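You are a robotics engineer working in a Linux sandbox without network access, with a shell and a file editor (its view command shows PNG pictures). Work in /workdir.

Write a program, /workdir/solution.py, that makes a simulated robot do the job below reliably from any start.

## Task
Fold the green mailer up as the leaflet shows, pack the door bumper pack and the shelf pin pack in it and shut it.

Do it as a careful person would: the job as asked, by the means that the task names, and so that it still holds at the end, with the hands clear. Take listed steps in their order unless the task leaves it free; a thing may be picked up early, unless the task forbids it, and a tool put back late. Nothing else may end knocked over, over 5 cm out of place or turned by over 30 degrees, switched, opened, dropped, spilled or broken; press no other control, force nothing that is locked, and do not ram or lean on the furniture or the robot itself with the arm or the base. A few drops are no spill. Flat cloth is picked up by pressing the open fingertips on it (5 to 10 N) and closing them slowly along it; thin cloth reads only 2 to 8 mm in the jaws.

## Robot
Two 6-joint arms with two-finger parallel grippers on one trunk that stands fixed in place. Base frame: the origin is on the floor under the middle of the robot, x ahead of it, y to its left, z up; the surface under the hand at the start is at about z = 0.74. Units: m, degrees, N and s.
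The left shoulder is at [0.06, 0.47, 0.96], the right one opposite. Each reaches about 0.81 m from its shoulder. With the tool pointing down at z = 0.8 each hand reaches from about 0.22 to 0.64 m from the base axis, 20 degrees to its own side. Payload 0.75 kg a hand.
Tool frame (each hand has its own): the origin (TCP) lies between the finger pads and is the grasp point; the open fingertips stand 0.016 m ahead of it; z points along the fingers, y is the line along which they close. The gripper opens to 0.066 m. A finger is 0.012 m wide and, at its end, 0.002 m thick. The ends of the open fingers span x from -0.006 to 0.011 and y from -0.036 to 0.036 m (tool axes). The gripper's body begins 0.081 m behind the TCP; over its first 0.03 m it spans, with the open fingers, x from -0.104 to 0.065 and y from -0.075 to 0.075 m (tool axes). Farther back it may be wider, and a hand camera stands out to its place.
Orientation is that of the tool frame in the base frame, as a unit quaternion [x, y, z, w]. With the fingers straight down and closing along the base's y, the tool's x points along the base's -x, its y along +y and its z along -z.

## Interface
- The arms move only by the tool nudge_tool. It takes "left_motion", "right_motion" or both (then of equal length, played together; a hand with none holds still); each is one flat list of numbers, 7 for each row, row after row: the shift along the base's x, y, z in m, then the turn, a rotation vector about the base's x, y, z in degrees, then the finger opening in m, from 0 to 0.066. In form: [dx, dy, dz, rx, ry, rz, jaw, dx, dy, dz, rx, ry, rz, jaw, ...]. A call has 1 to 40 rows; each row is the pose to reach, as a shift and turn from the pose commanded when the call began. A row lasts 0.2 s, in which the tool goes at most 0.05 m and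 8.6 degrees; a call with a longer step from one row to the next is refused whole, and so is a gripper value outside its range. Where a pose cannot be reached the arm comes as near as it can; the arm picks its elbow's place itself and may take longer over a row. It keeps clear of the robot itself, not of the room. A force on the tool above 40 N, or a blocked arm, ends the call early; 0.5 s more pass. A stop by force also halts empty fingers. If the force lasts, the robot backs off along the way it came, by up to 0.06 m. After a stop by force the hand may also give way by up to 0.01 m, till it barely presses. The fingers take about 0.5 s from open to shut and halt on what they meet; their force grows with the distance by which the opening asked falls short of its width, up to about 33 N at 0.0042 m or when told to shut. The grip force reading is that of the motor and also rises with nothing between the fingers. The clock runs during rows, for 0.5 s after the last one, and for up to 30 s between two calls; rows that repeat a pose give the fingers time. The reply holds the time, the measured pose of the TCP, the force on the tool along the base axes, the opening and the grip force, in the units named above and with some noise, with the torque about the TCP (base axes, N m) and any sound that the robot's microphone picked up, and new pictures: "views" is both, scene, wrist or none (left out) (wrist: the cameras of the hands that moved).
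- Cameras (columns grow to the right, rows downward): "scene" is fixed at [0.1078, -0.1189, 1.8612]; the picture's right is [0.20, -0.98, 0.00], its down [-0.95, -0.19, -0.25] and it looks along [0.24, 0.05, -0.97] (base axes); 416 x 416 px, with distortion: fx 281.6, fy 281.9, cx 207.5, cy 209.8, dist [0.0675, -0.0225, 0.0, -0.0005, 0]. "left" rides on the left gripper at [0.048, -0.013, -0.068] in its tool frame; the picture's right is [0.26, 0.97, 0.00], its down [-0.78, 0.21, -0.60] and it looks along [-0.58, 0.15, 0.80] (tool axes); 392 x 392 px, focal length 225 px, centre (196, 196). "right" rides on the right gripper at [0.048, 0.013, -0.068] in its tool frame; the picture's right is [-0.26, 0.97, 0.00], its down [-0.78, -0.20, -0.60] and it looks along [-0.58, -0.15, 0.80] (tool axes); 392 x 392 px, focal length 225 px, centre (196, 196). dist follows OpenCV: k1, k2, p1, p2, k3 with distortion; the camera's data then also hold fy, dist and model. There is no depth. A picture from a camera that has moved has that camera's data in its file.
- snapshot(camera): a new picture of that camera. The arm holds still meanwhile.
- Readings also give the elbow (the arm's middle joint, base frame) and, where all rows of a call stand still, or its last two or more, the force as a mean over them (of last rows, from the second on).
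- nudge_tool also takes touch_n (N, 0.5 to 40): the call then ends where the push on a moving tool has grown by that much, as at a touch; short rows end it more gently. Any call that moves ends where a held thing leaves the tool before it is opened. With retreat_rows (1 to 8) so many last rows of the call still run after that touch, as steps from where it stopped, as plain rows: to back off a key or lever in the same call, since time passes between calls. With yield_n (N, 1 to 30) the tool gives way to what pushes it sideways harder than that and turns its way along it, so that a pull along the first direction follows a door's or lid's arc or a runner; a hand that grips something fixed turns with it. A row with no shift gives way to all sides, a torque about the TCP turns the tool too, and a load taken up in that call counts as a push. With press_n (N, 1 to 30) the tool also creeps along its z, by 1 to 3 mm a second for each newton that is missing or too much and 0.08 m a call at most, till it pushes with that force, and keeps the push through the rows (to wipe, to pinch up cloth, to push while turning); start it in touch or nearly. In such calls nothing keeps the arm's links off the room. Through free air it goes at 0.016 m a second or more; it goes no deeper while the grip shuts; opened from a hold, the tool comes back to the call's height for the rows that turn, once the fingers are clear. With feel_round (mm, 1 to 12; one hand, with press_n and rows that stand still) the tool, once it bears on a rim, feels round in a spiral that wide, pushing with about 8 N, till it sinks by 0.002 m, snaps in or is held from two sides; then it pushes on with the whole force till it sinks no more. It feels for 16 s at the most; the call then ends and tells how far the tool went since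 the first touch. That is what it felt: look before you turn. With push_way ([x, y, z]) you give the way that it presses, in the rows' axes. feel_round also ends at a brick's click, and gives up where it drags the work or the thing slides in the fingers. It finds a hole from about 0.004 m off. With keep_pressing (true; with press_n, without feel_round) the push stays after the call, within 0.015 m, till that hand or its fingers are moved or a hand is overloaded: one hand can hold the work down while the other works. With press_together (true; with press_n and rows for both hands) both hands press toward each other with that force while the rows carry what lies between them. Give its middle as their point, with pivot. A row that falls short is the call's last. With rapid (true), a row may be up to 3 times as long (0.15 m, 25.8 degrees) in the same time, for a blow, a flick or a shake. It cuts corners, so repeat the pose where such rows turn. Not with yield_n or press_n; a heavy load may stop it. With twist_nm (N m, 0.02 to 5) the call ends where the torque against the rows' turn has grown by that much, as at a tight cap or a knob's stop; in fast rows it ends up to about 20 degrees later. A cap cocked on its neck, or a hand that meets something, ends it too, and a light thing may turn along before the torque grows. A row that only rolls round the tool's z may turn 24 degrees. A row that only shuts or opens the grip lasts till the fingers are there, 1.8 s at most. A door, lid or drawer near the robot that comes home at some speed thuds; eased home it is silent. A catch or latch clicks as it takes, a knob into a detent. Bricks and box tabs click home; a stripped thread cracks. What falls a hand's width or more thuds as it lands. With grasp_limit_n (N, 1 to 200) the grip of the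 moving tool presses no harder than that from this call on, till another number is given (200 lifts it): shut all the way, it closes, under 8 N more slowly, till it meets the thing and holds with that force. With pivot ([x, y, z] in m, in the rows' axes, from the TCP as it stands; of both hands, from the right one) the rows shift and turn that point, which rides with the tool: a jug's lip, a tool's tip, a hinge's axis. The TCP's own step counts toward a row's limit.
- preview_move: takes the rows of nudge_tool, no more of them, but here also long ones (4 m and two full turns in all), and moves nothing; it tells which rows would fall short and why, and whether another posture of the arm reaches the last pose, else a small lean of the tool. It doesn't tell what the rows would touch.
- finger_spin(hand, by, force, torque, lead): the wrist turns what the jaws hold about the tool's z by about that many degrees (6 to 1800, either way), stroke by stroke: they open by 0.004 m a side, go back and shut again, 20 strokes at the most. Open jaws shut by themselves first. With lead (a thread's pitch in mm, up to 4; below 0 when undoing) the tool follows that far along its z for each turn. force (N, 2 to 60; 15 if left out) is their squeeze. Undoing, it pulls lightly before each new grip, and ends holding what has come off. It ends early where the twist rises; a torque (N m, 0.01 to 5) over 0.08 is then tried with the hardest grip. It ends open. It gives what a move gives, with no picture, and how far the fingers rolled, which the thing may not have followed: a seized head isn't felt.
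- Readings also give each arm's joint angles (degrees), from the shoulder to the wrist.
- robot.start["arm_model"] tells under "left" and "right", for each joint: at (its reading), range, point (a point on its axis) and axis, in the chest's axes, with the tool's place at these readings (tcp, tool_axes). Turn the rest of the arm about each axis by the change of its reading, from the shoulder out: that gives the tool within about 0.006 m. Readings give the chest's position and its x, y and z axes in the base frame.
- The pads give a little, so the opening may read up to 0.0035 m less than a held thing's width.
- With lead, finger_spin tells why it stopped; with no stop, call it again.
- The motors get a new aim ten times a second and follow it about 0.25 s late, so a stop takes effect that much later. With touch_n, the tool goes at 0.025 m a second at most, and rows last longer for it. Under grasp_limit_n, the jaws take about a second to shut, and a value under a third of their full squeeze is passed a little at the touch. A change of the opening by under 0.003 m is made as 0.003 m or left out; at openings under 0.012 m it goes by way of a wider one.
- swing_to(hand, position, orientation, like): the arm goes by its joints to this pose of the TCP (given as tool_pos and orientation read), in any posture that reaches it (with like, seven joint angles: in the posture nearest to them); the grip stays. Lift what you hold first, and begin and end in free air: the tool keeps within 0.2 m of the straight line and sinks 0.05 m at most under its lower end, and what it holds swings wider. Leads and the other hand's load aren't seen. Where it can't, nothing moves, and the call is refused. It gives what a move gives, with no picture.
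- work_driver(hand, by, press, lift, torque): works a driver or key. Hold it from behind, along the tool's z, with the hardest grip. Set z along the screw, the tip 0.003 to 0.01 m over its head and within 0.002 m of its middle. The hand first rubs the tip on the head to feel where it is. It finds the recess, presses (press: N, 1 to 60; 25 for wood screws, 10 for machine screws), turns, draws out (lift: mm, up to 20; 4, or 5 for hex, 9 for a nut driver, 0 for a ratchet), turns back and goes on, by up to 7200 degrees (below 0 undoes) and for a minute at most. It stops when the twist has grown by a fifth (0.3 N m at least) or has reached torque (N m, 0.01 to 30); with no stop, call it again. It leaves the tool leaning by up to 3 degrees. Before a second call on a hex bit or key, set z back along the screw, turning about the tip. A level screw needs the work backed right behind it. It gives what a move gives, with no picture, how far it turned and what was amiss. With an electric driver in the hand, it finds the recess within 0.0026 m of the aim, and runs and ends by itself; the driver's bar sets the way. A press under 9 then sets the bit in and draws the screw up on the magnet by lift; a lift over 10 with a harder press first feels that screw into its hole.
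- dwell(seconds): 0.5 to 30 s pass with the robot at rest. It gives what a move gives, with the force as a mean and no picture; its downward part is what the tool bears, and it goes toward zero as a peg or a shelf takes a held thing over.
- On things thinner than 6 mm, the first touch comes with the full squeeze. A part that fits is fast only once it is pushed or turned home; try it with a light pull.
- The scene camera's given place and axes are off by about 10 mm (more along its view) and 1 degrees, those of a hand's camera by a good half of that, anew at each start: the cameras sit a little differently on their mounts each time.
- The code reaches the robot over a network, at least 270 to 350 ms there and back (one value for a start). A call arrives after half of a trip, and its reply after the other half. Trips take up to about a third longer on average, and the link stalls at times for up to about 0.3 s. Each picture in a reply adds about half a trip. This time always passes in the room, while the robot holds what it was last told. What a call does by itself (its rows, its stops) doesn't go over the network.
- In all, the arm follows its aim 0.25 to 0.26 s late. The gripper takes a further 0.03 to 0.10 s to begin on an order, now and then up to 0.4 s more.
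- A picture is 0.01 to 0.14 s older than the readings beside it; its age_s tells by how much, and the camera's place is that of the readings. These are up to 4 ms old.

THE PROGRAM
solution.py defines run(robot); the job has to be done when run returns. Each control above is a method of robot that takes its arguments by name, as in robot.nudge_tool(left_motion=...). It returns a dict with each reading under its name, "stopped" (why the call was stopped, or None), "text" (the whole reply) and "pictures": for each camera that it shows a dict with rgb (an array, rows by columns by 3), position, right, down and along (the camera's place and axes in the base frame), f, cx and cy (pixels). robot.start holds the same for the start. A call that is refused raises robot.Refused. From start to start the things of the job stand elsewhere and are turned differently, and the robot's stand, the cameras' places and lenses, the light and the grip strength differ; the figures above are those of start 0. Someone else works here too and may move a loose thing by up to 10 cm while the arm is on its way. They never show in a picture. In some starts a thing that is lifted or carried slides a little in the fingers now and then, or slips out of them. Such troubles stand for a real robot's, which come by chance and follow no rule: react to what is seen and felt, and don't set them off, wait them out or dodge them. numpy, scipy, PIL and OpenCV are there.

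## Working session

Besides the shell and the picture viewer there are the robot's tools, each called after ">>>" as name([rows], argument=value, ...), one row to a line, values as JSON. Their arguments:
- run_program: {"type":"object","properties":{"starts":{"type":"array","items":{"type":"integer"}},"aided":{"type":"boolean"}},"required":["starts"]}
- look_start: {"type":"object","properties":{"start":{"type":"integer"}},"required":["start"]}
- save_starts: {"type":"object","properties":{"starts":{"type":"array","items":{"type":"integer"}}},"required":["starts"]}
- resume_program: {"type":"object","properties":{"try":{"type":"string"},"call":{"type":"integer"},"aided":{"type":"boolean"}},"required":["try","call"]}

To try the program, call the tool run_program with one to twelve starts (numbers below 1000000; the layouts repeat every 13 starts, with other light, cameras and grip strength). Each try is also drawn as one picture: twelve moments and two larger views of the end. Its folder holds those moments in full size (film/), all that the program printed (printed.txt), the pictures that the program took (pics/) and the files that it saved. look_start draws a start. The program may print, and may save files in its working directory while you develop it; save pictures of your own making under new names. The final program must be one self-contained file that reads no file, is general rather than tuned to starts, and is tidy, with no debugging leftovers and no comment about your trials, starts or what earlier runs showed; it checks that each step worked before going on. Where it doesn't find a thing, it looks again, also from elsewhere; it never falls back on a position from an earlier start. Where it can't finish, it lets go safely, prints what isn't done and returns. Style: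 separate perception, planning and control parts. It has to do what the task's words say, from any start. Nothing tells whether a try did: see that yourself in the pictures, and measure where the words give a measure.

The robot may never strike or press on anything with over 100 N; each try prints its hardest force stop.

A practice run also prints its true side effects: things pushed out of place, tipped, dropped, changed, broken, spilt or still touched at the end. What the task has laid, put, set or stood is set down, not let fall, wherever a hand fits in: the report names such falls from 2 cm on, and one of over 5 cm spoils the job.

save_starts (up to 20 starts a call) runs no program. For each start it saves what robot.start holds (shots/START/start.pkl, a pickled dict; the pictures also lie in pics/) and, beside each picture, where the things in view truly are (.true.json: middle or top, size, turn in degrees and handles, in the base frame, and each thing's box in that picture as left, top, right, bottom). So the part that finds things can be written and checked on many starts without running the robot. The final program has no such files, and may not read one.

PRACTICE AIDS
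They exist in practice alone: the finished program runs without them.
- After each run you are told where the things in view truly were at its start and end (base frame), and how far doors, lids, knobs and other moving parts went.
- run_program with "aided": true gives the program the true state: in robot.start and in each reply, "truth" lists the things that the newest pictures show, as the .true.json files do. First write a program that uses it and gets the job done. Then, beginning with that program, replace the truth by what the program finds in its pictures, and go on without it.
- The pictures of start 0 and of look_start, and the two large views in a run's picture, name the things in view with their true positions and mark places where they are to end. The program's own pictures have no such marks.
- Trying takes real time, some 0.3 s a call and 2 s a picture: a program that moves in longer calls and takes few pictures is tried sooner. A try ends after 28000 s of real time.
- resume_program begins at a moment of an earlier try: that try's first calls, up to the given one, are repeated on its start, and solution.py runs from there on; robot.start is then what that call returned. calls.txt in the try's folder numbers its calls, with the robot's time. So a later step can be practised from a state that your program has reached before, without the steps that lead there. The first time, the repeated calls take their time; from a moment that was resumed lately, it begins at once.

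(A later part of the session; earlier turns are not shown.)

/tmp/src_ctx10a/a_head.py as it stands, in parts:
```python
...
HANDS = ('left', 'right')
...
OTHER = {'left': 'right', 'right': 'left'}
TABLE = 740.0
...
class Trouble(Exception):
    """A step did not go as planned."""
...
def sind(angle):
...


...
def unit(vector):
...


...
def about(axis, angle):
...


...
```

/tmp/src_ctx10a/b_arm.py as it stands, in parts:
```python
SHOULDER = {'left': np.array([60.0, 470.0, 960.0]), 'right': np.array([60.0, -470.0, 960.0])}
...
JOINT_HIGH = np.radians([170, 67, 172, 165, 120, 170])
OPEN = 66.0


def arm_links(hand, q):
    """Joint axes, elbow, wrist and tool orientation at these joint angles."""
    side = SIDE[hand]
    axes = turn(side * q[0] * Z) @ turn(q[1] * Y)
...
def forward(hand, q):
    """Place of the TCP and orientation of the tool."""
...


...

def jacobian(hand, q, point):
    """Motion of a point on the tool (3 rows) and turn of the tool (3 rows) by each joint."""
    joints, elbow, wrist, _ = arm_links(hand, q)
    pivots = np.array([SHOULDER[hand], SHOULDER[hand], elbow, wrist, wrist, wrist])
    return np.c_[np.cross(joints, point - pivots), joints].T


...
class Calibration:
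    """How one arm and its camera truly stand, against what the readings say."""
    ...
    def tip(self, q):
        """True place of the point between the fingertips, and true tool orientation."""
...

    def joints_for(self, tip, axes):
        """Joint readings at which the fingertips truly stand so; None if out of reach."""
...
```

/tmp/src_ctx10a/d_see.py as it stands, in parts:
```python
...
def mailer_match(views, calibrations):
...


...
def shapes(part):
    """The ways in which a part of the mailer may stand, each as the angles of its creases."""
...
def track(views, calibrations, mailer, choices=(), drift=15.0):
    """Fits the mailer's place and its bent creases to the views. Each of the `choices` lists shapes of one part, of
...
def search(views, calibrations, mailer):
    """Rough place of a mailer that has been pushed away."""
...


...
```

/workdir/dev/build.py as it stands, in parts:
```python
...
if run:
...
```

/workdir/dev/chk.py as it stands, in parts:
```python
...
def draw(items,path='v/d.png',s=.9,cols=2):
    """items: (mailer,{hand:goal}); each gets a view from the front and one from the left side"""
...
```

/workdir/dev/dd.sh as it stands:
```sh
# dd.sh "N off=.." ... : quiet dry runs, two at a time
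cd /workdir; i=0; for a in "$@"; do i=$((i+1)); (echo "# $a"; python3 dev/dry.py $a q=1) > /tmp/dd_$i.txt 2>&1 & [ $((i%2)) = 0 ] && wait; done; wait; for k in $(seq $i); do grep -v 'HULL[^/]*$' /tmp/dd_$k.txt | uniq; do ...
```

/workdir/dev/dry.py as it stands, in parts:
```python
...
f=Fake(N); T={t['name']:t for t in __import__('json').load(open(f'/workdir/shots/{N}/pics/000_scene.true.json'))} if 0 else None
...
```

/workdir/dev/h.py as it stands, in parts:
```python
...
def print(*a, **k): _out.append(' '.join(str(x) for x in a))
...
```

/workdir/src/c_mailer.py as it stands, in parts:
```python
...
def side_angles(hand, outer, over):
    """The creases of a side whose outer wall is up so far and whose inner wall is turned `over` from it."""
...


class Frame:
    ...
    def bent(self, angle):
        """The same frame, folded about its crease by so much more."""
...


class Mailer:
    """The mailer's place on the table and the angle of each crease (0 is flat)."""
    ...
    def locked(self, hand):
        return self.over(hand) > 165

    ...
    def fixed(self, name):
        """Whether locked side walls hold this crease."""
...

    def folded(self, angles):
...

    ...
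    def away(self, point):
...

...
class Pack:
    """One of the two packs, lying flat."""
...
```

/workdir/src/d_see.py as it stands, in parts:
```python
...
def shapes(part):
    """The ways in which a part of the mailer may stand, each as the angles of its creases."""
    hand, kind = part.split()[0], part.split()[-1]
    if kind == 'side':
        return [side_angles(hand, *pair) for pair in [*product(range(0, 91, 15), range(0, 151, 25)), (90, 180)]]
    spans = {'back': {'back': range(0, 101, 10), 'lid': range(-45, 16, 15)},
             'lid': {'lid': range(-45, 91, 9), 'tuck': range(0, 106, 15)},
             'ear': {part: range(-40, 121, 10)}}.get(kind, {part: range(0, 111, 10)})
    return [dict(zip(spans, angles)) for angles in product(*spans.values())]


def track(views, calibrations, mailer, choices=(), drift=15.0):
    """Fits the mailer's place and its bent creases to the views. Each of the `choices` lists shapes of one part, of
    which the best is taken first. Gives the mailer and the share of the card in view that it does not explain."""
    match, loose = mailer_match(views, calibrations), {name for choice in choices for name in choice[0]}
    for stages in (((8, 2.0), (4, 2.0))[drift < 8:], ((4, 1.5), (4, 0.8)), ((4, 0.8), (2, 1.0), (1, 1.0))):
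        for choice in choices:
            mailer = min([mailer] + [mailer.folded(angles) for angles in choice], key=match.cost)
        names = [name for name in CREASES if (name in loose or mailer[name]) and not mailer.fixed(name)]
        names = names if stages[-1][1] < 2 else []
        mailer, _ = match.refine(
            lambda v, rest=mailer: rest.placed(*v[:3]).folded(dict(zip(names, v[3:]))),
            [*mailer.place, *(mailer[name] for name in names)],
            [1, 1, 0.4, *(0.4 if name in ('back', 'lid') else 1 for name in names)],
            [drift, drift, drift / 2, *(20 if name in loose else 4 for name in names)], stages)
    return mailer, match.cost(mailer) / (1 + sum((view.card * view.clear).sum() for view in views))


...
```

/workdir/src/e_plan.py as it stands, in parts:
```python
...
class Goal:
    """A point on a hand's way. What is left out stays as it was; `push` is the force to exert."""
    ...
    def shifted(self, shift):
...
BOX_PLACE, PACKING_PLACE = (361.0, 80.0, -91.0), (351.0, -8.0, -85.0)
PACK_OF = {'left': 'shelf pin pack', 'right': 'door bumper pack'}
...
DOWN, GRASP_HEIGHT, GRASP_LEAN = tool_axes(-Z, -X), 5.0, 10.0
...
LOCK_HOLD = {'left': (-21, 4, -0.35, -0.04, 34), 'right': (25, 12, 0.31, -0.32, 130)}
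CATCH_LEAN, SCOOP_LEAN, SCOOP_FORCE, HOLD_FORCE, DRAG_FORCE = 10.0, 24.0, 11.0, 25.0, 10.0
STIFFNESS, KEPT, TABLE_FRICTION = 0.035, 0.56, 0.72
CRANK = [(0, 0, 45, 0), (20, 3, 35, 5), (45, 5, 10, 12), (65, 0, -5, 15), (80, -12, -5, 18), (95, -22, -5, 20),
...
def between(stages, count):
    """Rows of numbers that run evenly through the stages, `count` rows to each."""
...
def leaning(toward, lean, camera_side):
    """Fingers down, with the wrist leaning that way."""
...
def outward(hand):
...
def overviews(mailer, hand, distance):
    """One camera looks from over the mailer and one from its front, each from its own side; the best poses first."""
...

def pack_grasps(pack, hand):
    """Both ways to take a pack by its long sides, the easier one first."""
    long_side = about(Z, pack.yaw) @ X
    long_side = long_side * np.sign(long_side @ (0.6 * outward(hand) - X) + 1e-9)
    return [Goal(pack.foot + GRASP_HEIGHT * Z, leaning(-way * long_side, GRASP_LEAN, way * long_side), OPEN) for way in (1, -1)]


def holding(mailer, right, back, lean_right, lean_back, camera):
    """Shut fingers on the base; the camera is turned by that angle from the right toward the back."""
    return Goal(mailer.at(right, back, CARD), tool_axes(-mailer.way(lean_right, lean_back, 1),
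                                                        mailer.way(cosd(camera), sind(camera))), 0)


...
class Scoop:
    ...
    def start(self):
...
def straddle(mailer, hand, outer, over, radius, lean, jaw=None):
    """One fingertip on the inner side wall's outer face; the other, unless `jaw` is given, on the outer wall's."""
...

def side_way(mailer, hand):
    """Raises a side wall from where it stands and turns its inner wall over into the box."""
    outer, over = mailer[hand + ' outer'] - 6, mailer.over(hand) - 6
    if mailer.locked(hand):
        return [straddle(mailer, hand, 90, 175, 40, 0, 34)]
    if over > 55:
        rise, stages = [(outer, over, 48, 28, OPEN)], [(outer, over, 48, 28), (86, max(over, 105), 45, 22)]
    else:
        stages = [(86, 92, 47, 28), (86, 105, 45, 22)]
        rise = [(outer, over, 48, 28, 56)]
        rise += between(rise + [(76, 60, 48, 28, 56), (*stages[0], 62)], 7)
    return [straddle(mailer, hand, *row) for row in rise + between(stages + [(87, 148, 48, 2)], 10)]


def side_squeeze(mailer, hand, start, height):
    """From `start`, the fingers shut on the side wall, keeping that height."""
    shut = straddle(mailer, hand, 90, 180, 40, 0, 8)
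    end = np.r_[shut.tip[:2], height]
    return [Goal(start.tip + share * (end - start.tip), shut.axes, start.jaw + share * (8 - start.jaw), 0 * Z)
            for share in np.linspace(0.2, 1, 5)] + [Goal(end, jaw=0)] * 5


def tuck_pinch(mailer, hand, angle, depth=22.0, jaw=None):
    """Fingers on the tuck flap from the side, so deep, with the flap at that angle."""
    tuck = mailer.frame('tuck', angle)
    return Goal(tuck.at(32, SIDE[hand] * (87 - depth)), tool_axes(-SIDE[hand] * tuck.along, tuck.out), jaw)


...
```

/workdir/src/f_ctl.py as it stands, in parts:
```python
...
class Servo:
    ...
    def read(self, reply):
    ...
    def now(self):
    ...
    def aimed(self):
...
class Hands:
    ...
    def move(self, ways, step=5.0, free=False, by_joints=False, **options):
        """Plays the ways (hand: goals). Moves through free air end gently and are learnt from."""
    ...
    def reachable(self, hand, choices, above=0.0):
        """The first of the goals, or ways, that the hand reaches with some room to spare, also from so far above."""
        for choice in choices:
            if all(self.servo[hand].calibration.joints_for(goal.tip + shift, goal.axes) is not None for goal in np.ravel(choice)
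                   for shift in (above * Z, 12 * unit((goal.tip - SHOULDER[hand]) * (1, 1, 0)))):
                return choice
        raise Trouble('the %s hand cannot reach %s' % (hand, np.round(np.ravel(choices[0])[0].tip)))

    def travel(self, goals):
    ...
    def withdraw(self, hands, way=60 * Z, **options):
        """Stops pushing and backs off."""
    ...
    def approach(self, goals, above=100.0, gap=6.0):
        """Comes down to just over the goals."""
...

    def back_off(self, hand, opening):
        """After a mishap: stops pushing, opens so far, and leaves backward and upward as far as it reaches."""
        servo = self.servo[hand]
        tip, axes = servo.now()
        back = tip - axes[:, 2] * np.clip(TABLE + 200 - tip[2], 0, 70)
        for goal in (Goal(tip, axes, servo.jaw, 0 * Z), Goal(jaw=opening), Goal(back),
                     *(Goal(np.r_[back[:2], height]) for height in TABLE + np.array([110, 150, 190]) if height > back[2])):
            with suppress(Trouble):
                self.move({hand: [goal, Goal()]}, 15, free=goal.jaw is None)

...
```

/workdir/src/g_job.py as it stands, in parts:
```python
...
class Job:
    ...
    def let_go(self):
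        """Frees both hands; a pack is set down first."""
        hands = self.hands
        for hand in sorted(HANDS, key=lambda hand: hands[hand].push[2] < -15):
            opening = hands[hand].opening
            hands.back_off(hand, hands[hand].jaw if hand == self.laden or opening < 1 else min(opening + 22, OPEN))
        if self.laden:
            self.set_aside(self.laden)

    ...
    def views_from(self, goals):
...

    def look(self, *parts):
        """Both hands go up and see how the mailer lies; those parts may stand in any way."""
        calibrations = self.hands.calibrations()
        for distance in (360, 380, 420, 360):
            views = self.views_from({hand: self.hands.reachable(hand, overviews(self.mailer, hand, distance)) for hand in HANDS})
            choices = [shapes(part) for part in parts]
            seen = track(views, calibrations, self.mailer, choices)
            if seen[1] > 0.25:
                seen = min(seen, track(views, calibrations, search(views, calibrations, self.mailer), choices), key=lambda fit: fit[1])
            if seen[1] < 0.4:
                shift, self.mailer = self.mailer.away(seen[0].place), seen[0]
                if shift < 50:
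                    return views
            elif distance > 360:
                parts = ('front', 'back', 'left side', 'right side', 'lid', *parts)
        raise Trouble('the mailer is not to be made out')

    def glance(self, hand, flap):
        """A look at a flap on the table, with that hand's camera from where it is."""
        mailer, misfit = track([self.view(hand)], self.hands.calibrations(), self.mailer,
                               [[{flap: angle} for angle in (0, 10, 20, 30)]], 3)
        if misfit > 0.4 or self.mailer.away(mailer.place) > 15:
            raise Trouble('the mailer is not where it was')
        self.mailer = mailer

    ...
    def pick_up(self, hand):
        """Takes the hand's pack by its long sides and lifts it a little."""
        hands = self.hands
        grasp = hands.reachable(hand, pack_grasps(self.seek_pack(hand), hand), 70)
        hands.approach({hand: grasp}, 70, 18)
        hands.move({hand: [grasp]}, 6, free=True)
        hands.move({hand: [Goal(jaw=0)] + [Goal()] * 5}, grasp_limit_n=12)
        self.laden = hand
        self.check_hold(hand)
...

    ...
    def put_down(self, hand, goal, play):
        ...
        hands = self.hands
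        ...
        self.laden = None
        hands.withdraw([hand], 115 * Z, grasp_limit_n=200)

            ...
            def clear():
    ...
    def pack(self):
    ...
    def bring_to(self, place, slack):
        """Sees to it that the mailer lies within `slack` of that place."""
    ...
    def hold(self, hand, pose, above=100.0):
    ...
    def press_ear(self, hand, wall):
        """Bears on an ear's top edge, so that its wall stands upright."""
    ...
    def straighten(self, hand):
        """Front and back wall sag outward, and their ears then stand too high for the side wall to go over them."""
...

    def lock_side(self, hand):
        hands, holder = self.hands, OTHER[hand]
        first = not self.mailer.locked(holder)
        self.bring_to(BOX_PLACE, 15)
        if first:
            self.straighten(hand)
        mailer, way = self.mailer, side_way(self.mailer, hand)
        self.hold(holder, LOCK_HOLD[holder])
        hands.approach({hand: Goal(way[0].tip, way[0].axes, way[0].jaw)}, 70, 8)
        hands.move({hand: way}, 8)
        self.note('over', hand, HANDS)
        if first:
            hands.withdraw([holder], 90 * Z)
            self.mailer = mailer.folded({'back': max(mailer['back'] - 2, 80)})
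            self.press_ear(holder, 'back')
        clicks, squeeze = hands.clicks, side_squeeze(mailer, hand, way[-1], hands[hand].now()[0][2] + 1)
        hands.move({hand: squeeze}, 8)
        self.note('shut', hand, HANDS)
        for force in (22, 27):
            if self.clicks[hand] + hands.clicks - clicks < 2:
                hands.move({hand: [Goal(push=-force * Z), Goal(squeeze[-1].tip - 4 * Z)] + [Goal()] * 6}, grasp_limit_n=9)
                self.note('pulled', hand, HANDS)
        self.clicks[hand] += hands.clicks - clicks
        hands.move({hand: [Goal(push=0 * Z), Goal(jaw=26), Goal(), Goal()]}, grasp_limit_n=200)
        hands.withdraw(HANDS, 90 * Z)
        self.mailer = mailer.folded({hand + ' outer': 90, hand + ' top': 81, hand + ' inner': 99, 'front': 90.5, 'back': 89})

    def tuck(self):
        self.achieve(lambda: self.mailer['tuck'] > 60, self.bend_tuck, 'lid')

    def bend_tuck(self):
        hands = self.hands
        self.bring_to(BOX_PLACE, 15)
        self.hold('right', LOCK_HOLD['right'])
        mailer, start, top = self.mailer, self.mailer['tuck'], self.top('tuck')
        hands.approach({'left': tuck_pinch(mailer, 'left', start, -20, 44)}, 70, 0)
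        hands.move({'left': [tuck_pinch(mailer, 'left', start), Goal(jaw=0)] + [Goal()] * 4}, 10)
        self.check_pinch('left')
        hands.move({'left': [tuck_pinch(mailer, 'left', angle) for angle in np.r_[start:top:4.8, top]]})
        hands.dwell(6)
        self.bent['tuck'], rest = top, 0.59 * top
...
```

```bash
cd /workdir; python3 - <<'E'
import re
def sub(f, a, b, n=1):
    s=open(f).read(); assert s.count(a)>=1, (f,a); open(f,'w').write(s.replace(a,b) if n==0 else s.replace(a,b,n))
p='src/e_plan.py'
s=open(p).read()
i,j=s.index('def side_way('),s.index('def tuck_pinch(')
s=s[:i]+'''def side_way(mailer, hand):
    """Raises a side wall from where it stands and turns its inner wall over into the box."""
    outer, over, last = mailer[hand + ' outer'] - 6, mailer.over(hand) - 6, (88, 156, 53, -3)
    if mailer.locked(hand):
        return [straddle(mailer, hand, 90, 175, 50, -3, 30)]
    if over > 55:
        stages = [(outer, over - 6, 42, 28 + 0.8 * (86 - outer)), (86, 105, 45, 22), (87, 148, 48, 2)]
        first = straddle(mailer, hand, *stages[0], OPEN)
        way = [first.shifted(-55 * first.axes[:, 2]), first]
    else:
        stages, rise = [(86, 92, 47, 28), (86, 105, 45, 22), (87, 148, 48, 2)], [(outer, over, 48, 28, 56)]
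        way = [straddle(mailer, hand, *row) for row in rise + between(rise + [(76, 60, 48, 28, 56), (*stages[0], 62)], 7)]
    return way + [straddle(mailer, hand, *row) for row in between(stages, 10) + between([stages[-1], last], 4)]


def side_squeeze(mailer, hand, start, height, lean):
    """From `start`, the fingers shut on the side wall at that height. Meanwhile they lean in, so that the inner one
    lifts the tabs along the base and does not jam them."""
    shut = straddle(mailer, hand, 90, 180, 48, -lean, 8)
    end, upright = np.r_[shut.tip[:2], height], straddle(mailer, hand, 90, 180, 48, 0, 8).axes
    return [Goal(start.tip + share * (end - start.tip), shut.axes, start.jaw + share * (8 - start.jaw), 0 * Z)
            for share in np.linspace(0.2, 1, 5)] + [Goal(end, jaw=0)] * 7 + [Goal(axes=upright)] * 3


'''+s[j:]
a=s.index('def pack_grasps('); b=s.index('def holding(')
s=s[:a]+'''def pack_grasps(pack, hand):
    """The ways to take a pack by its long sides, the easiest first; the later ones tilt away from the robot."""
    long_side = about(Z, pack.yaw) @ X
    long_side = long_side * np.sign(long_side @ (0.6 * outward(hand) - X) + 1e-9)
    return [Goal(pack.foot + max(GRASP_HEIGHT, 2.5 + OPEN / 2 * sind(tilt)) * Z,
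                 about(long_side * np.sign(long_side[1]), tilt) @ leaning(-way * long_side, GRASP_LEAN, way * long_side), OPEN)
            for tilt in (0, 6, 10, 14) for way in (1, -1)]


'''+s[b:]
open(p,'w').write(s)

sub('src/b_arm.py','OPEN = 66.0\n','''OPEN = 66.0
GRIPPER = np.array([corner for box in (((-30, 12), (-76, 76), (-81, -105)), ((30, 62), (-26, 26), (-70, -95)),
                                       ((-104, -30), (-21, 21), (-95, -140)))
                    for corner in product(*(np.linspace(*span, 5) for span in box))])
SHELF_FRONT, SHELF_TOP = 160.0, 830.0
''')
sub('src/b_arm.py','def jacobian(','''def shelf_gap(hand, q):
    """How far the gripper's body stays from the robot's own shelf, which overhangs the table."""
    tcp, axes = forward(hand, q)
    x, _, z = (tcp + GRIPPER @ axes.T).T
    return np.hypot(np.maximum(x - SHELF_FRONT, 0), np.maximum(z - SHELF_TOP, 0)).min()


def jacobian(''')
sub('src/f_ctl.py','''        for choice in choices:
            if all(self.servo[hand].calibration.joints_for(goal.tip + shift, goal.axes) is not None for goal in np.ravel(choice)
                   for shift in (above * Z, 12 * unit((goal.tip - SHOULDER[hand]) * (1, 1, 0)))):
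                return choice
''','''        for choice in choices:
            postures = [self.servo[hand].calibration.joints_for(goal.tip + shift, goal.axes) for goal in np.ravel(choice)
                        for shift in (0, above * Z, 12 * unit((goal.tip - SHOULDER[hand]) * (1, 1, 0)))]
            if all(q is not None and shelf_gap(hand, q) > 22 for q in postures):
                return choice
''')
sub('src/f_ctl.py','''    def back_off(self, hand, opening):
        """After a mishap: stops pushing, opens so far, and leaves backward and upward as far as it reaches."""''','''    def back_off(self, hand, opening, grip):
        """After a mishap: stops pushing, sets the fingers, and leaves backward and upward as far as it reaches."""''')
sub('src/f_ctl.py','''self.move({hand: [goal, Goal()]}, 15, free=goal.jaw is None)''','''self.move({hand: [goal, Goal(), Goal()]}, 15, free=goal.jaw is None, grasp_limit_n=grip)''')
g='src/g_job.py'
sub(g,'''            opening = hands[hand].opening
            hands.back_off(hand, hands[hand].jaw if hand == self.laden or opening < 1 else min(opening + 22, OPEN))
''','''            laden = hand == self.laden
            hands.back_off(hand, 0 if laden or hands[hand].opening < 1 else OPEN, PACK_GRIP if laden else FULL_GRIP)
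''')
sub(g,'grasp_limit_n=12)','grasp_limit_n=PACK_GRIP)')
sub(g,'grasp_limit_n=200','grasp_limit_n=FULL_GRIP',0)
sub('src/e_plan.py','STIFFNESS, KEPT','PACK_GRIP, FULL_GRIP = 12.0, 200.0\nSTIFFNESS, KEPT')
s=open(g).read()
i,j=s.index('    def lock_side('),s.index('    def tuck(')
s=s[:i]+'''    def lock_side(self, hand):
        hands, holder = self.hands, OTHER[hand]
        first = not self.mailer.locked(holder)
        self.bring_to(BOX_PLACE, 15)
        if first:
            self.straighten(hand)
        mailer, way = self.mailer, side_way(self.mailer, hand)
        self.hold(holder, LOCK_HOLD[holder])
        hands.approach({hand: Goal(way[0].tip, way[0].axes, way[0].jaw)}, 70, 8)
        hands.move({hand: way}, 8)
        self.note('over', hand, HANDS)
        hands.withdraw([holder], 90 * Z)
        before = hands.clicks - self.clicks[hand] * mailer.locked(hand)
        if first:
            self.mailer = mailer.folded({'back': max(mailer['back'] - 2, 80)})
            self.press_ear(holder, 'back')
        self.squeeze(hand, way[-1])
        if first:
            hands.withdraw([holder], 90 * Z)
        self.seat(hand, 41 if hand + ' inner' in self.bent else 32, before + 2)
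        self.clicks[hand], self.bent[hand + ' inner'] = hands.clicks - before, 180
        hands.move({hand: [Goal(push=0 * Z)] + [Goal(jaw=jaw) for jaw in (20, 40, OPEN, OPEN, OPEN)]}, grasp_limit_n=FULL_GRIP)
        hands.withdraw([hand], 100 * Z)
        self.mailer = mailer.folded({hand + ' outer': 90, hand + ' top': 81, hand + ' inner': 99, 'front': 90.5, 'back': 89})

    def squeeze(self, hand, start):
        """Shuts the fingers on the doubled side wall, till its tabs stand over their slots."""
        hands = self.hands
        for lean in (7, 10, 13):
            hands.move({hand: side_squeeze(self.mailer, hand, start, hands[hand].now()[0][2] + 1, lean)}, 8)
            self.note('shut', hand, HANDS)
            if 6 < hands[hand].opening < 11:
                return
            hands.move({hand: [start, Goal(), Goal()]}, 8)
        raise Trouble('the %s inner wall does not lie against the outer one' % hand)

    def seat(self, hand, force, clicks):
        """Bears down and eases the grip, till the outer finger slides and the inner one takes its wall along."""
        hands = self.hands
        hands.move({hand: [Goal(push=-force * Z)] + [Goal()] * 3})
        for grip in (25, 22, 19, 16, 13, 10):
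            height = hands[hand].now()[0][2]
            if hands.clicks >= clicks or height < TABLE + 10:
                return
            hands.move({hand: [Goal(np.r_[hands[hand].aimed()[0][:2], height])] + [Goal()] * 6}, grasp_limit_n=grip)
            self.note('grip %d' % grip, hand)

'''+s[j:]
i,j=s.index('    def look('),s.index('    def glance(')
s=s[:i]+'''    def look(self, *parts):
        """Both hands go up and see how the mailer lies; those parts may stand in any way."""
        calibrations, choices = self.hands.calibrations(), [shapes(part) for part in parts]
        for distance, tolerated in ((360, 0.2), (385, 0.2), (420, 0.28), (360, 0.35)):
            views = self.views_from({hand: self.hands.reachable(hand, overviews(self.mailer, hand, distance)) for hand in HANDS})
            seen = track(views, calibrations, self.mailer, choices)
            if seen[1] > 0.2:
                seen = min(seen, track(views, calibrations, search(views, calibrations, self.mailer), choices), key=lambda fit: fit[1])
            if seen[1] < tolerated:
                shift, self.mailer = self.mailer.away(seen[0].place), seen[0]
                if shift < 50:
                    return
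            elif distance == 385:
                choices += [shapes(part) for part in ('back', 'front') if part not in parts and not self.mailer.fixed(part)]
        raise Trouble('the mailer is not to be made out')

'''+s[j:]
open(g,'w').write(s)
sub('src/d_see.py','''        return [side_angles(hand, *pair) for pair in [*product(range(0, 91, 15), range(0, 151, 25)), (90, 180)]]
''','''        raised = [(outer, outer / 3) for outer in range(0, 91, 10)]
        return [side_angles(hand, *pair) for pair in [*raised, *product(range(30, 81, 10), (75, 95, 115)), (90, 180)]]
''')
sub('src/d_see.py','''    match, loose = mailer_match(views, calibrations), {name for choice in choices for name in choice[0]}
''','''    match = mailer_match(views, calibrations)
    loose = {name for choice in choices for name in choice[0] if not name.endswith(('top', 'inner'))}
''')
sub('src/c_mailer.py','return self.over(hand) > 165','return self.over(hand) > 165 and self[hand + \' outer\'] > 80')
E
cat > /tmp/t.py <<'E'
exec(open('/workdir/dev/chk.py').read())
base={'front':90,'back':88,'lid':-36,'left front ear':90,'right front ear':90,'left back ear':90,'right back ear':90}
for hand in HANDS:
  for o,v in ((52,93),(40,80),(65,110)):
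    m=Mailer(*BOX_PLACE,{**base,**side_angles(OTHER[hand],46,16),**side_angles(hand,o,v)})
    w=side_way(m,hand); print(hand,o,v,[round(g.jaw) for g in w])
    for k in (0,1,2,6): clear(m,hand,w[k],holding(m,*LOCK_HOLD[OTHER[hand]]),tag=str(k),skip=(hand+' top',) if k<2 else (hand+' top',hand+' inner',hand+' outer'))
m=Mailer(*BOX_PLACE,{**base,**side_angles('left',46,16),**side_angles('right',52,93)}); w=side_way(m,'right')
draw([(m,{'right':w[k]}) for k in (0,1)])
for x,y,yaw in ((235,-256,90),(235,-256,60),(235,-256,30),(235,-256,0),(235,256,80)):
    hand='left' if y>0 else 'right'
    print(x,y,yaw,[round(shelf_gap(hand,q)) if (q:=Calibration(hand).joints_for(g.tip,g.axes)) is not None else None for g in pack_grasps(Pack(PACK_OF[hand],x,y,yaw),hand)])
E
python3 /tmp/t.py; grep -m3 PACK runs/050_start20/out.txt
```

```text
left 52 93 [66, 66, 50, 51, 51, 52, 52, 53, 53, 53, 53, 53, 52, 51, 50, 48, 46, 44, 42, 40, 37, 35, 34, 33, 32, 31]
0 l r296  [  3  24 133  83  61 -71] 
1 l r308  [ 12  30 130  93  57 -75] 
2 l r307  [ 15  26 130  92  52 -70] 
6 l r321  [ 26  20 127  81  34 -48] 
left 40 80 [66, 66, 47, 48, 49, 51, 52, 52, 53, 53, 53, 53, 52, 51, 50, 48, 46, 44, 42, 40, 37, 35, 34, 33, 32, 31]
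0 l r310  [ -5  34 130  81  72 -80] 
1 l r317  [  5  38 128  91  69 -83] 
2 l r308  [  9  32 130  92  63 -78] 
6 l r313  [ 22  21 129  85  40 -56] 
left 65 110 [66, 66, 51, 52, 52, 52, 52, 53, 53, 53, 53, 53, 52, 51, 50, 48, 46, 44, 42, 40, 37, 35, 34, 33, 32, 31]
0 l r296  [ 13  17 133  81  48 -59] 
1 l r313  [ 20  26 129  92  44 -65] 
2 l r316  [ 23  23 129  89  40 -60] 
6 l r331  [ 30  21 125  73  29 -37] 
right 52 93 [66, 66, 50, 51, 51, 52, 52, 53, 53, 53, 53, 53, 52, 51, 50, 48, 46, 44, 42, 40, 37, 35, 34, 33, 32, 31]
0 r r333  [ 32  27 125 108  47 -67] 
1 r r367  [ 38  35 117 115  44 -68] 
2 r r374  [ 40  33 115 110  38 -61] 
6 r r412  [ 47  31 106  73  23 -19] 
right 40 80 [66, 66, 47, 48, 49, 51, 52, 52, 53, 53, 53, 53, 52, 51, 50, 48, 46, 44, 42, 40, 37, 35, 34, 33, 32, 31]
0 r r324  [ 25  35 127 111  62 -79] 
1 r r356  [ 33  40 119 118  59 -78] 
2 r r358  [ 36  36 119 116  51 -73] 
6 r r396  [ 45  30 110  89  26 -37] 
right 65 110 [66, 66, 51, 52, 52, 52, 52, 53, 53, 53, 53, 53, 52, 51, 50, 48, 46, 44, 42, 40, 37, 35, 34, 33, 32, 31]
0 r r359  [ 39  24 119  96  32 -48] 
1 r r391  [ 44  33 111 102  30 -51] 
2 r r400  [ 45  33 109  94  26 -41] 
6 r r430  [ 50  33 101  53  22   3] 
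235 -256 90 [5, 5, 16, 16, 26, 26, 35, 35]
235 -256 60 [17, 5, 30, 10, 39, 15, 48, 21]
235 -256 30 [24, 5, 30, None, 35, 4, 39, 4]
235 -256 0 [31, 6, 31, 7, 32, 9, 33, 12]
235 256 80 [5, 10, 14, 23, 22, 32, 31, 42]
32 PACK shelf true [267. 354. 749.] -77.0 0 seen (array([265., 357.]), 103)
47 PACK door  true [ 235. -256.  749.] -99.0 0 seen (array([ 238., -254.]), 81)
65 PACK door  true [ 235. -256.  749.] -99.0 0 seen (array([ 241., -254.]), 87)
```

```bash
cd /workdir; python3 dev/build.py 0 12; sh dev/dd.sh "7" "2" "8" "9"; cat dev/out.sh
```

```text
# 7
   5 survey>views_from  :: r/LEAFLET 19
   41 place_blank>bring_to>drag  :: r/elbowHI 5
   125 ears>push_ears  :: r/LEAFLET 19
   126 ears>push_ears  :: r/HULL 10 r/LEAFLET 16 r/elbow5 18
   171 side>lock_side  :: HANDS 23
Backing off, as the right inner wall does not lie against the outer one
1763, in run < 1192, in <lambda> < 1533, in side < 1208, in achieve Trouble: it did not work in 4 tries
dry 296 calls 1085 s
# 2
   27 place_blank>bring_to>drag  :: r/elbowHI 6
   114 ears>push_ears  :: r/HULL 10 r/elbow5 18
   159 side>lock_side  :: HANDS 23
Backing off, as the right inner wall does not lie against the outer one
1763, in run < 1192, in <lambda> < 1533, in side < 1208, in achieve Trouble: it did not work in 4 tries
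dry 284 calls 1047 s
# 8
   29 place_blank>bring_to>drag  :: r/elbowHI 6
   114 ears>push_ears  :: r/HULL 10 r/elbow5 18
   159 side>lock_side  :: HANDS 23
Backing off, as the right inner wall does not lie against the outer one
1763, in run < 1192, in <lambda> < 1533, in side < 1208, in achieve Trouble: it did not work in 4 tries
dry 284 calls 1054 s
# 9
   41 place_blank>bring_to>drag  :: r/HULL -44 r/elbowHI 5
   126 ears>push_ears  :: r/HULL 10 r/elbow5 18
   171 side>lock_side  :: HANDS 23
Backing off, as the right inner wall does not lie against the outer one
1763, in run < 1192, in <lambda> < 1533, in side < 1208, in achieve Trouble: it did not work in 4 tries
dry 296 calls 1090 s
cd /workdir; N=${1:-$(ls runs | tail -1 | cut -c1-3)}; for r in runs/${N}*; do echo $r; grep -v '^cal' $r/out.txt | cut -c1-${2:-200} | tr -s ' '; done
```

```bash
cd /workdir; cat dev/dry.py
```

```text
# dry run: a robot with play that checks the rows and the clearances; eyes return what is expected
import sys,pickle,numpy as np
from scipy.spatial import cKDTree
from scipy.spatial.transform import Rotation as Rot
g={}; exec(compile(open('/workdir/solution.py').read(),'solution.py','exec'),g)
c={}; exec(open('/workdir/dev/chk.py').read(),c); H=('left','right'); N=int(sys.argv[1]) if len(sys.argv)>1 else 4
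QUIET='q=1' in sys.argv; SK={}; LF=[(617,-207,570,-610),(521,-170,603,-570),(600,-70,555,-475),(529,-269,624,-681),(618,-60,555,-310),(608,-115,570,-535),(545,-150,525,-570),(430,-298,562,-673),(575,-345,620,-750),(645,-330,570,-730),(662,-90,668,-500),(640,-230,590,-630),(491,-233,557,-620)]
def skin(h,jaw):
    k=(h,round(jaw/4)*4)
    if k not in SK:
        out,names=[],[]
        for n,b in c['hand_parts'](h,k[1]).items():
            m=7 if n in('rail','body','d405','fing+','fing-') else 3; t=np.linspace(0,1,m); e=sum((x.ravel()%1==0)*1 for x in np.meshgrid(t,t,t)); P=c['_samp'](b,m)[e>=2]; out.append(P); names+=[n.strip('+-')]*len(P)
        SK[k]=np.vstack(out),np.array(names)
    return SK[k]
class Fake:
    class Refused(Exception): pass
    dry=True
    def __init__(s,n):
        s.start=pickle.load(open(f'/workdir/shots/{n}/start.pkl','rb')); s.r=dict(s.start); s.n=0
    def attach(s,j):
        s.goal={}; pl=j.hands._play
        def play(rows,o): s.rows=rows; return pl(rows,o)
        j.hands._play=play
        s.j=j; s.q={h:j.hands[h].q for h in H}; s.p={}; s.R={}; s.jaw={h:j.hands[h].jaw for h in H}
        for h in H: s.p[h],s.R[h]=j.hands[h].command; s.put(h)
        s.off={h:j.hands[h].model[12:].copy() for h in H}
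    def put(s,h):
        q=s.q[h]; p,R=g['forward'](h,q); s.r[h+'_tool_pos']=list(p/1e3); s.r[h+'_joint angles']=list(np.insert(np.degrees(q),2,0)); s.r[h+'_opening']=s.jaw[h]/1e3
    def check(s,W):
        P={}; m=s.j.mailer; m=getattr(s.j,'shape',None) or m
        def w(k,d,lim):
            if d<lim: W[k]=min(W.get(k,99),d)
        for h in H:
            tip,R=s.j.hands[h].calibration.tip(s.goal[h]); S,nm=skin(h,s.jaw[h]); A=P[h]=S@R.T+tip; hi=~np.isin(nm,['tip','fing'])
            w(h[0]+'/table',A[hi,2].min()-740,10); w(h[0]+'/PLATE',np.hypot(np.maximum(A[:,0]-160,0),np.maximum(A[:,2]-830,0)).min(),24)
            hh=A[:,2]-740; yy=A[:,1]-.15*hh; z=(yy<-40)&(hh<275)
            if z.any(): w(h[0]+'/HULL',(np.interp(yy,[-673,-298,-233,-170,-150,-60],[530,430,485,521,545,612])+.57*hh-A[:,0])[z].min(),12)
            a,b=np.array(LF[N],float).reshape(2,2); e=(b-a)/np.linalg.norm(b-a); nn=np.array([-e[1],e[0]]); t=(A[:,:2]-a)@e; d=((A[:,:2]-a)@nn-.58*hh)*.865
            w(h[0]+'/LEAFLET',np.sqrt(np.maximum(-t,0)**2+np.maximum(t-410,0)**2+np.minimum(d,0)**2+np.maximum(hh-265,0)**2).min(),25)
            w(h[0]+'/elbow',np.degrees(s.q[h][2]),30); w(h[0]+'/elbow5',np.degrees(s.q[h][4]),19); w(h[0]+'/elbowHI',np.degrees(g['JOINT_HIGH']-s.q[h]).min(),7); w(h[0]+'/roll',180-np.degrees(np.abs(s.q[h][[3,5]]).max()),20)
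            if m is not None and A[:,2].min()<1010 and not QUIET:
                for n in g['PANELS']:
                    if n=='base' or m.corners(n)[:,2].max()<748: continue
                    d=c['pdist'](m,n,A); i=np.where(hi,d-6,d).argmin(); w('%s.%s/%s'%(h[0],nm[i],g['AB'](n)),d[i],10 if hi[i] else 3)
        w('HANDS',cKDTree(P['left']).query(P['right'],distance_upper_bound=60)[0].min(),30)
    def nudge_tool(s,**kw):
        s.r=dict(s.r); s.n+=1; D=np.radians([.17,.72,.43,.25,.2,.2]); M={h:np.array(kw[h+'_motion']).reshape(-1,7) for h in H if h+'_motion' in kw}; W={}; end={}
        for h,m in M.items():
            mm=np.r_[np.zeros((1,7)),m]; dd=np.linalg.norm(np.diff(mm[:,:3],axis=0),axis=1).max(); assert dd<=.05,dd; assert 0<=m[:,6].min() and m[:,6].max()<=.066,m[:,6]
            rr=Rot.from_rotvec(mm[:,3:6],degrees=True); a=np.degrees((rr[1:]*rr[:-1].inv()).magnitude()).max(); assert a<=8.6,a
        for i in range(len(m)):
            for h,m in M.items():
                p=s.p[h]+1e3*m[i,:3]; R=Rot.from_rotvec(m[i,3:6],degrees=True).as_matrix()@s.R[h]; end[h]=p,R
                q=g['inverse'](h,p+s.off[h][:3],R@g['turn'](s.off[h][3:]),s.q[h]); q=q+g['weight_sag'](h,q); sv=s.j.hands[h]
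                s.q[h]=np.clip(s.q[h],q-D,q+D); s.jaw[h]=1e3*m[i,6]
                if s.rows[h][i][4].any(): s.q[h]=s.rows[h][i][1]
            for h in H: s.goal[h]=s.rows[h][i][1] if h in M else s.j.hands[h].aim
            if i%2==0 or i==len(m)-1: s.check(W)
        for h in M:
            s.p[h],s.R[h]=end[h]; s.put(h)
            if s.jaw[h]==0: s.r[h+'_opening']=.0018
            if s.jaw[h]==0 and kw.get('grasp_limit_n',200)==12: s.held=h
            if s.jaw[h]>0 and getattr(s,'held',0)==h: s.held=None
            if getattr(s,'held',0)==h: s.r[h+'_opening']=(44 if h=='left' else 49)/1e3
        if QUIET: W={k:v for k,v in W.items() if '.' not in k}
        if W and set(W)!=getattr(s,'W',0):
            s.W=set(W)
            import traceback; fr=[f for f in traceback.extract_stack() if f.filename=='solution.py' and (hasattr(g['Job'],f.name) or f.name=='_exp')]
            g['print']('  ',s.n,'>'.join(f.name for f in fr if f.name!='achieve'),fr[-1].line[:50] if fr[-1].line and not QUIET else '','::',' '.join('%s %.0f'%kv for kv in W.items()))
        s.r['time']+=.2*len(m)+.9; s.r['text']=''; s.r['stopped']=None; s.r['heard']='click, click' if kw.get('grasp_limit_n')==9 else ''
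        return s.r
    def snapshot(s,camera): return s.start
    def dwell(s,seconds): s.r['time']+=seconds; return s.r
f=Fake(N); T={t['name']:t for t in __import__('json').load(open(f'/workdir/shots/{N}/pics/000_scene.true.json'))} if 0 else None
class V:
    def __init__(s,p,h,q): s.hand=h; s.clear=1
g['View']=V; g['beside_fingers']=lambda v:1
o=dict(a.split('=') for a in sys.argv[2:] if '=' in a); OFF=np.array(eval(o.get('off','0,0,0')),float)
g['find_blank']=lambda *a:g['Mailer'](*c['TP'][N])
g['calibrate']=lambda v,m:({h:g['Calibration'](h) for h in H},m,np.zeros(14))
import json
T={t['name']:t for k in ('scene','left','right') for t in (lambda d:d if isinstance(d,list) else d.get('things',[]))(json.load(open(f'/workdir/shots/{N}/pics/000_{k}.true.json')))}
PK={n:g['Pack'](n,1e3*T[n]['centre'][0],1e3*T[n]['centre'][1],T[n]['yaw']) for n in g['PACK_OF'].values()}
g['find_pack']=lambda name,*a,**k:PK[name]
pd=g['Job'].put_down
def put_down(s,hand,goal,play):
    pd(s,hand,goal,play); n=g['PACK_OF'][hand]; x=goal.axes[:,0]; PK[n]=g['Pack'](n,*goal.tip[:2],np.degrees(np.arctan2(x[1],x[0])))
g['Job'].put_down=put_down
def fake_track(views,cals,m,choices=(),drift=15):
    if len(views)==1: return m.folded({n:20 for ch in choices for n in ch[0]}),.1
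    for P in (g['WALL_PLACE'],g['LID_PLACE'],g['BOX_PLACE'],g['PACKING_PLACE']):
        if m.off(P)<1e-6: m=m.placed(*(P+OFF))
    return m,.1
g['track']=fake_track
g['run'](f); print('\n'.join(l[-420:] if 'File' in l else l[:int(o.get('w',210))] for l in g['_out'] if not (QUIET and l.startswith('==')))); print('dry',f.n,'calls',round(f.r['time']),'s')
```

```bash
cd /workdir; python3 - <<'E'
s=open('dev/dry.py').read()
s=s.replace("            if s.jaw[h]==0: s.r[h+'_opening']=.0018\n","            if s.jaw[h]==0: s.r[h+'_opening']=.0083 if any(f.name in ('squeeze','seat') for f in __import__('traceback').extract_stack()) else .0018\n").replace("kw.get('grasp_limit_n')==9","kw.get('grasp_limit_n')==19")
open('dev/dry.py','w').write(s)
E
sh dev/dd.sh "7" "2"
```

```text
# 7
   5 survey>views_from  :: r/LEAFLET 19
   41 place_blank>bring_to>drag  :: r/elbowHI 5
   125 ears>push_ears  :: r/LEAFLET 19
   126 ears>push_ears  :: r/HULL 10 r/LEAFLET 16 r/elbow5 18
   171 side>lock_side  :: HANDS 23
   275 pack>pick_up  :: r/LEAFLET 22
dry 302 calls 1206 s
# 2
   27 place_blank>bring_to>drag  :: r/elbowHI 6
   114 ears>push_ears  :: r/HULL 10 r/elbow5 18
   159 side>lock_side  :: HANDS 23
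dry 291 calls 1174 s
```

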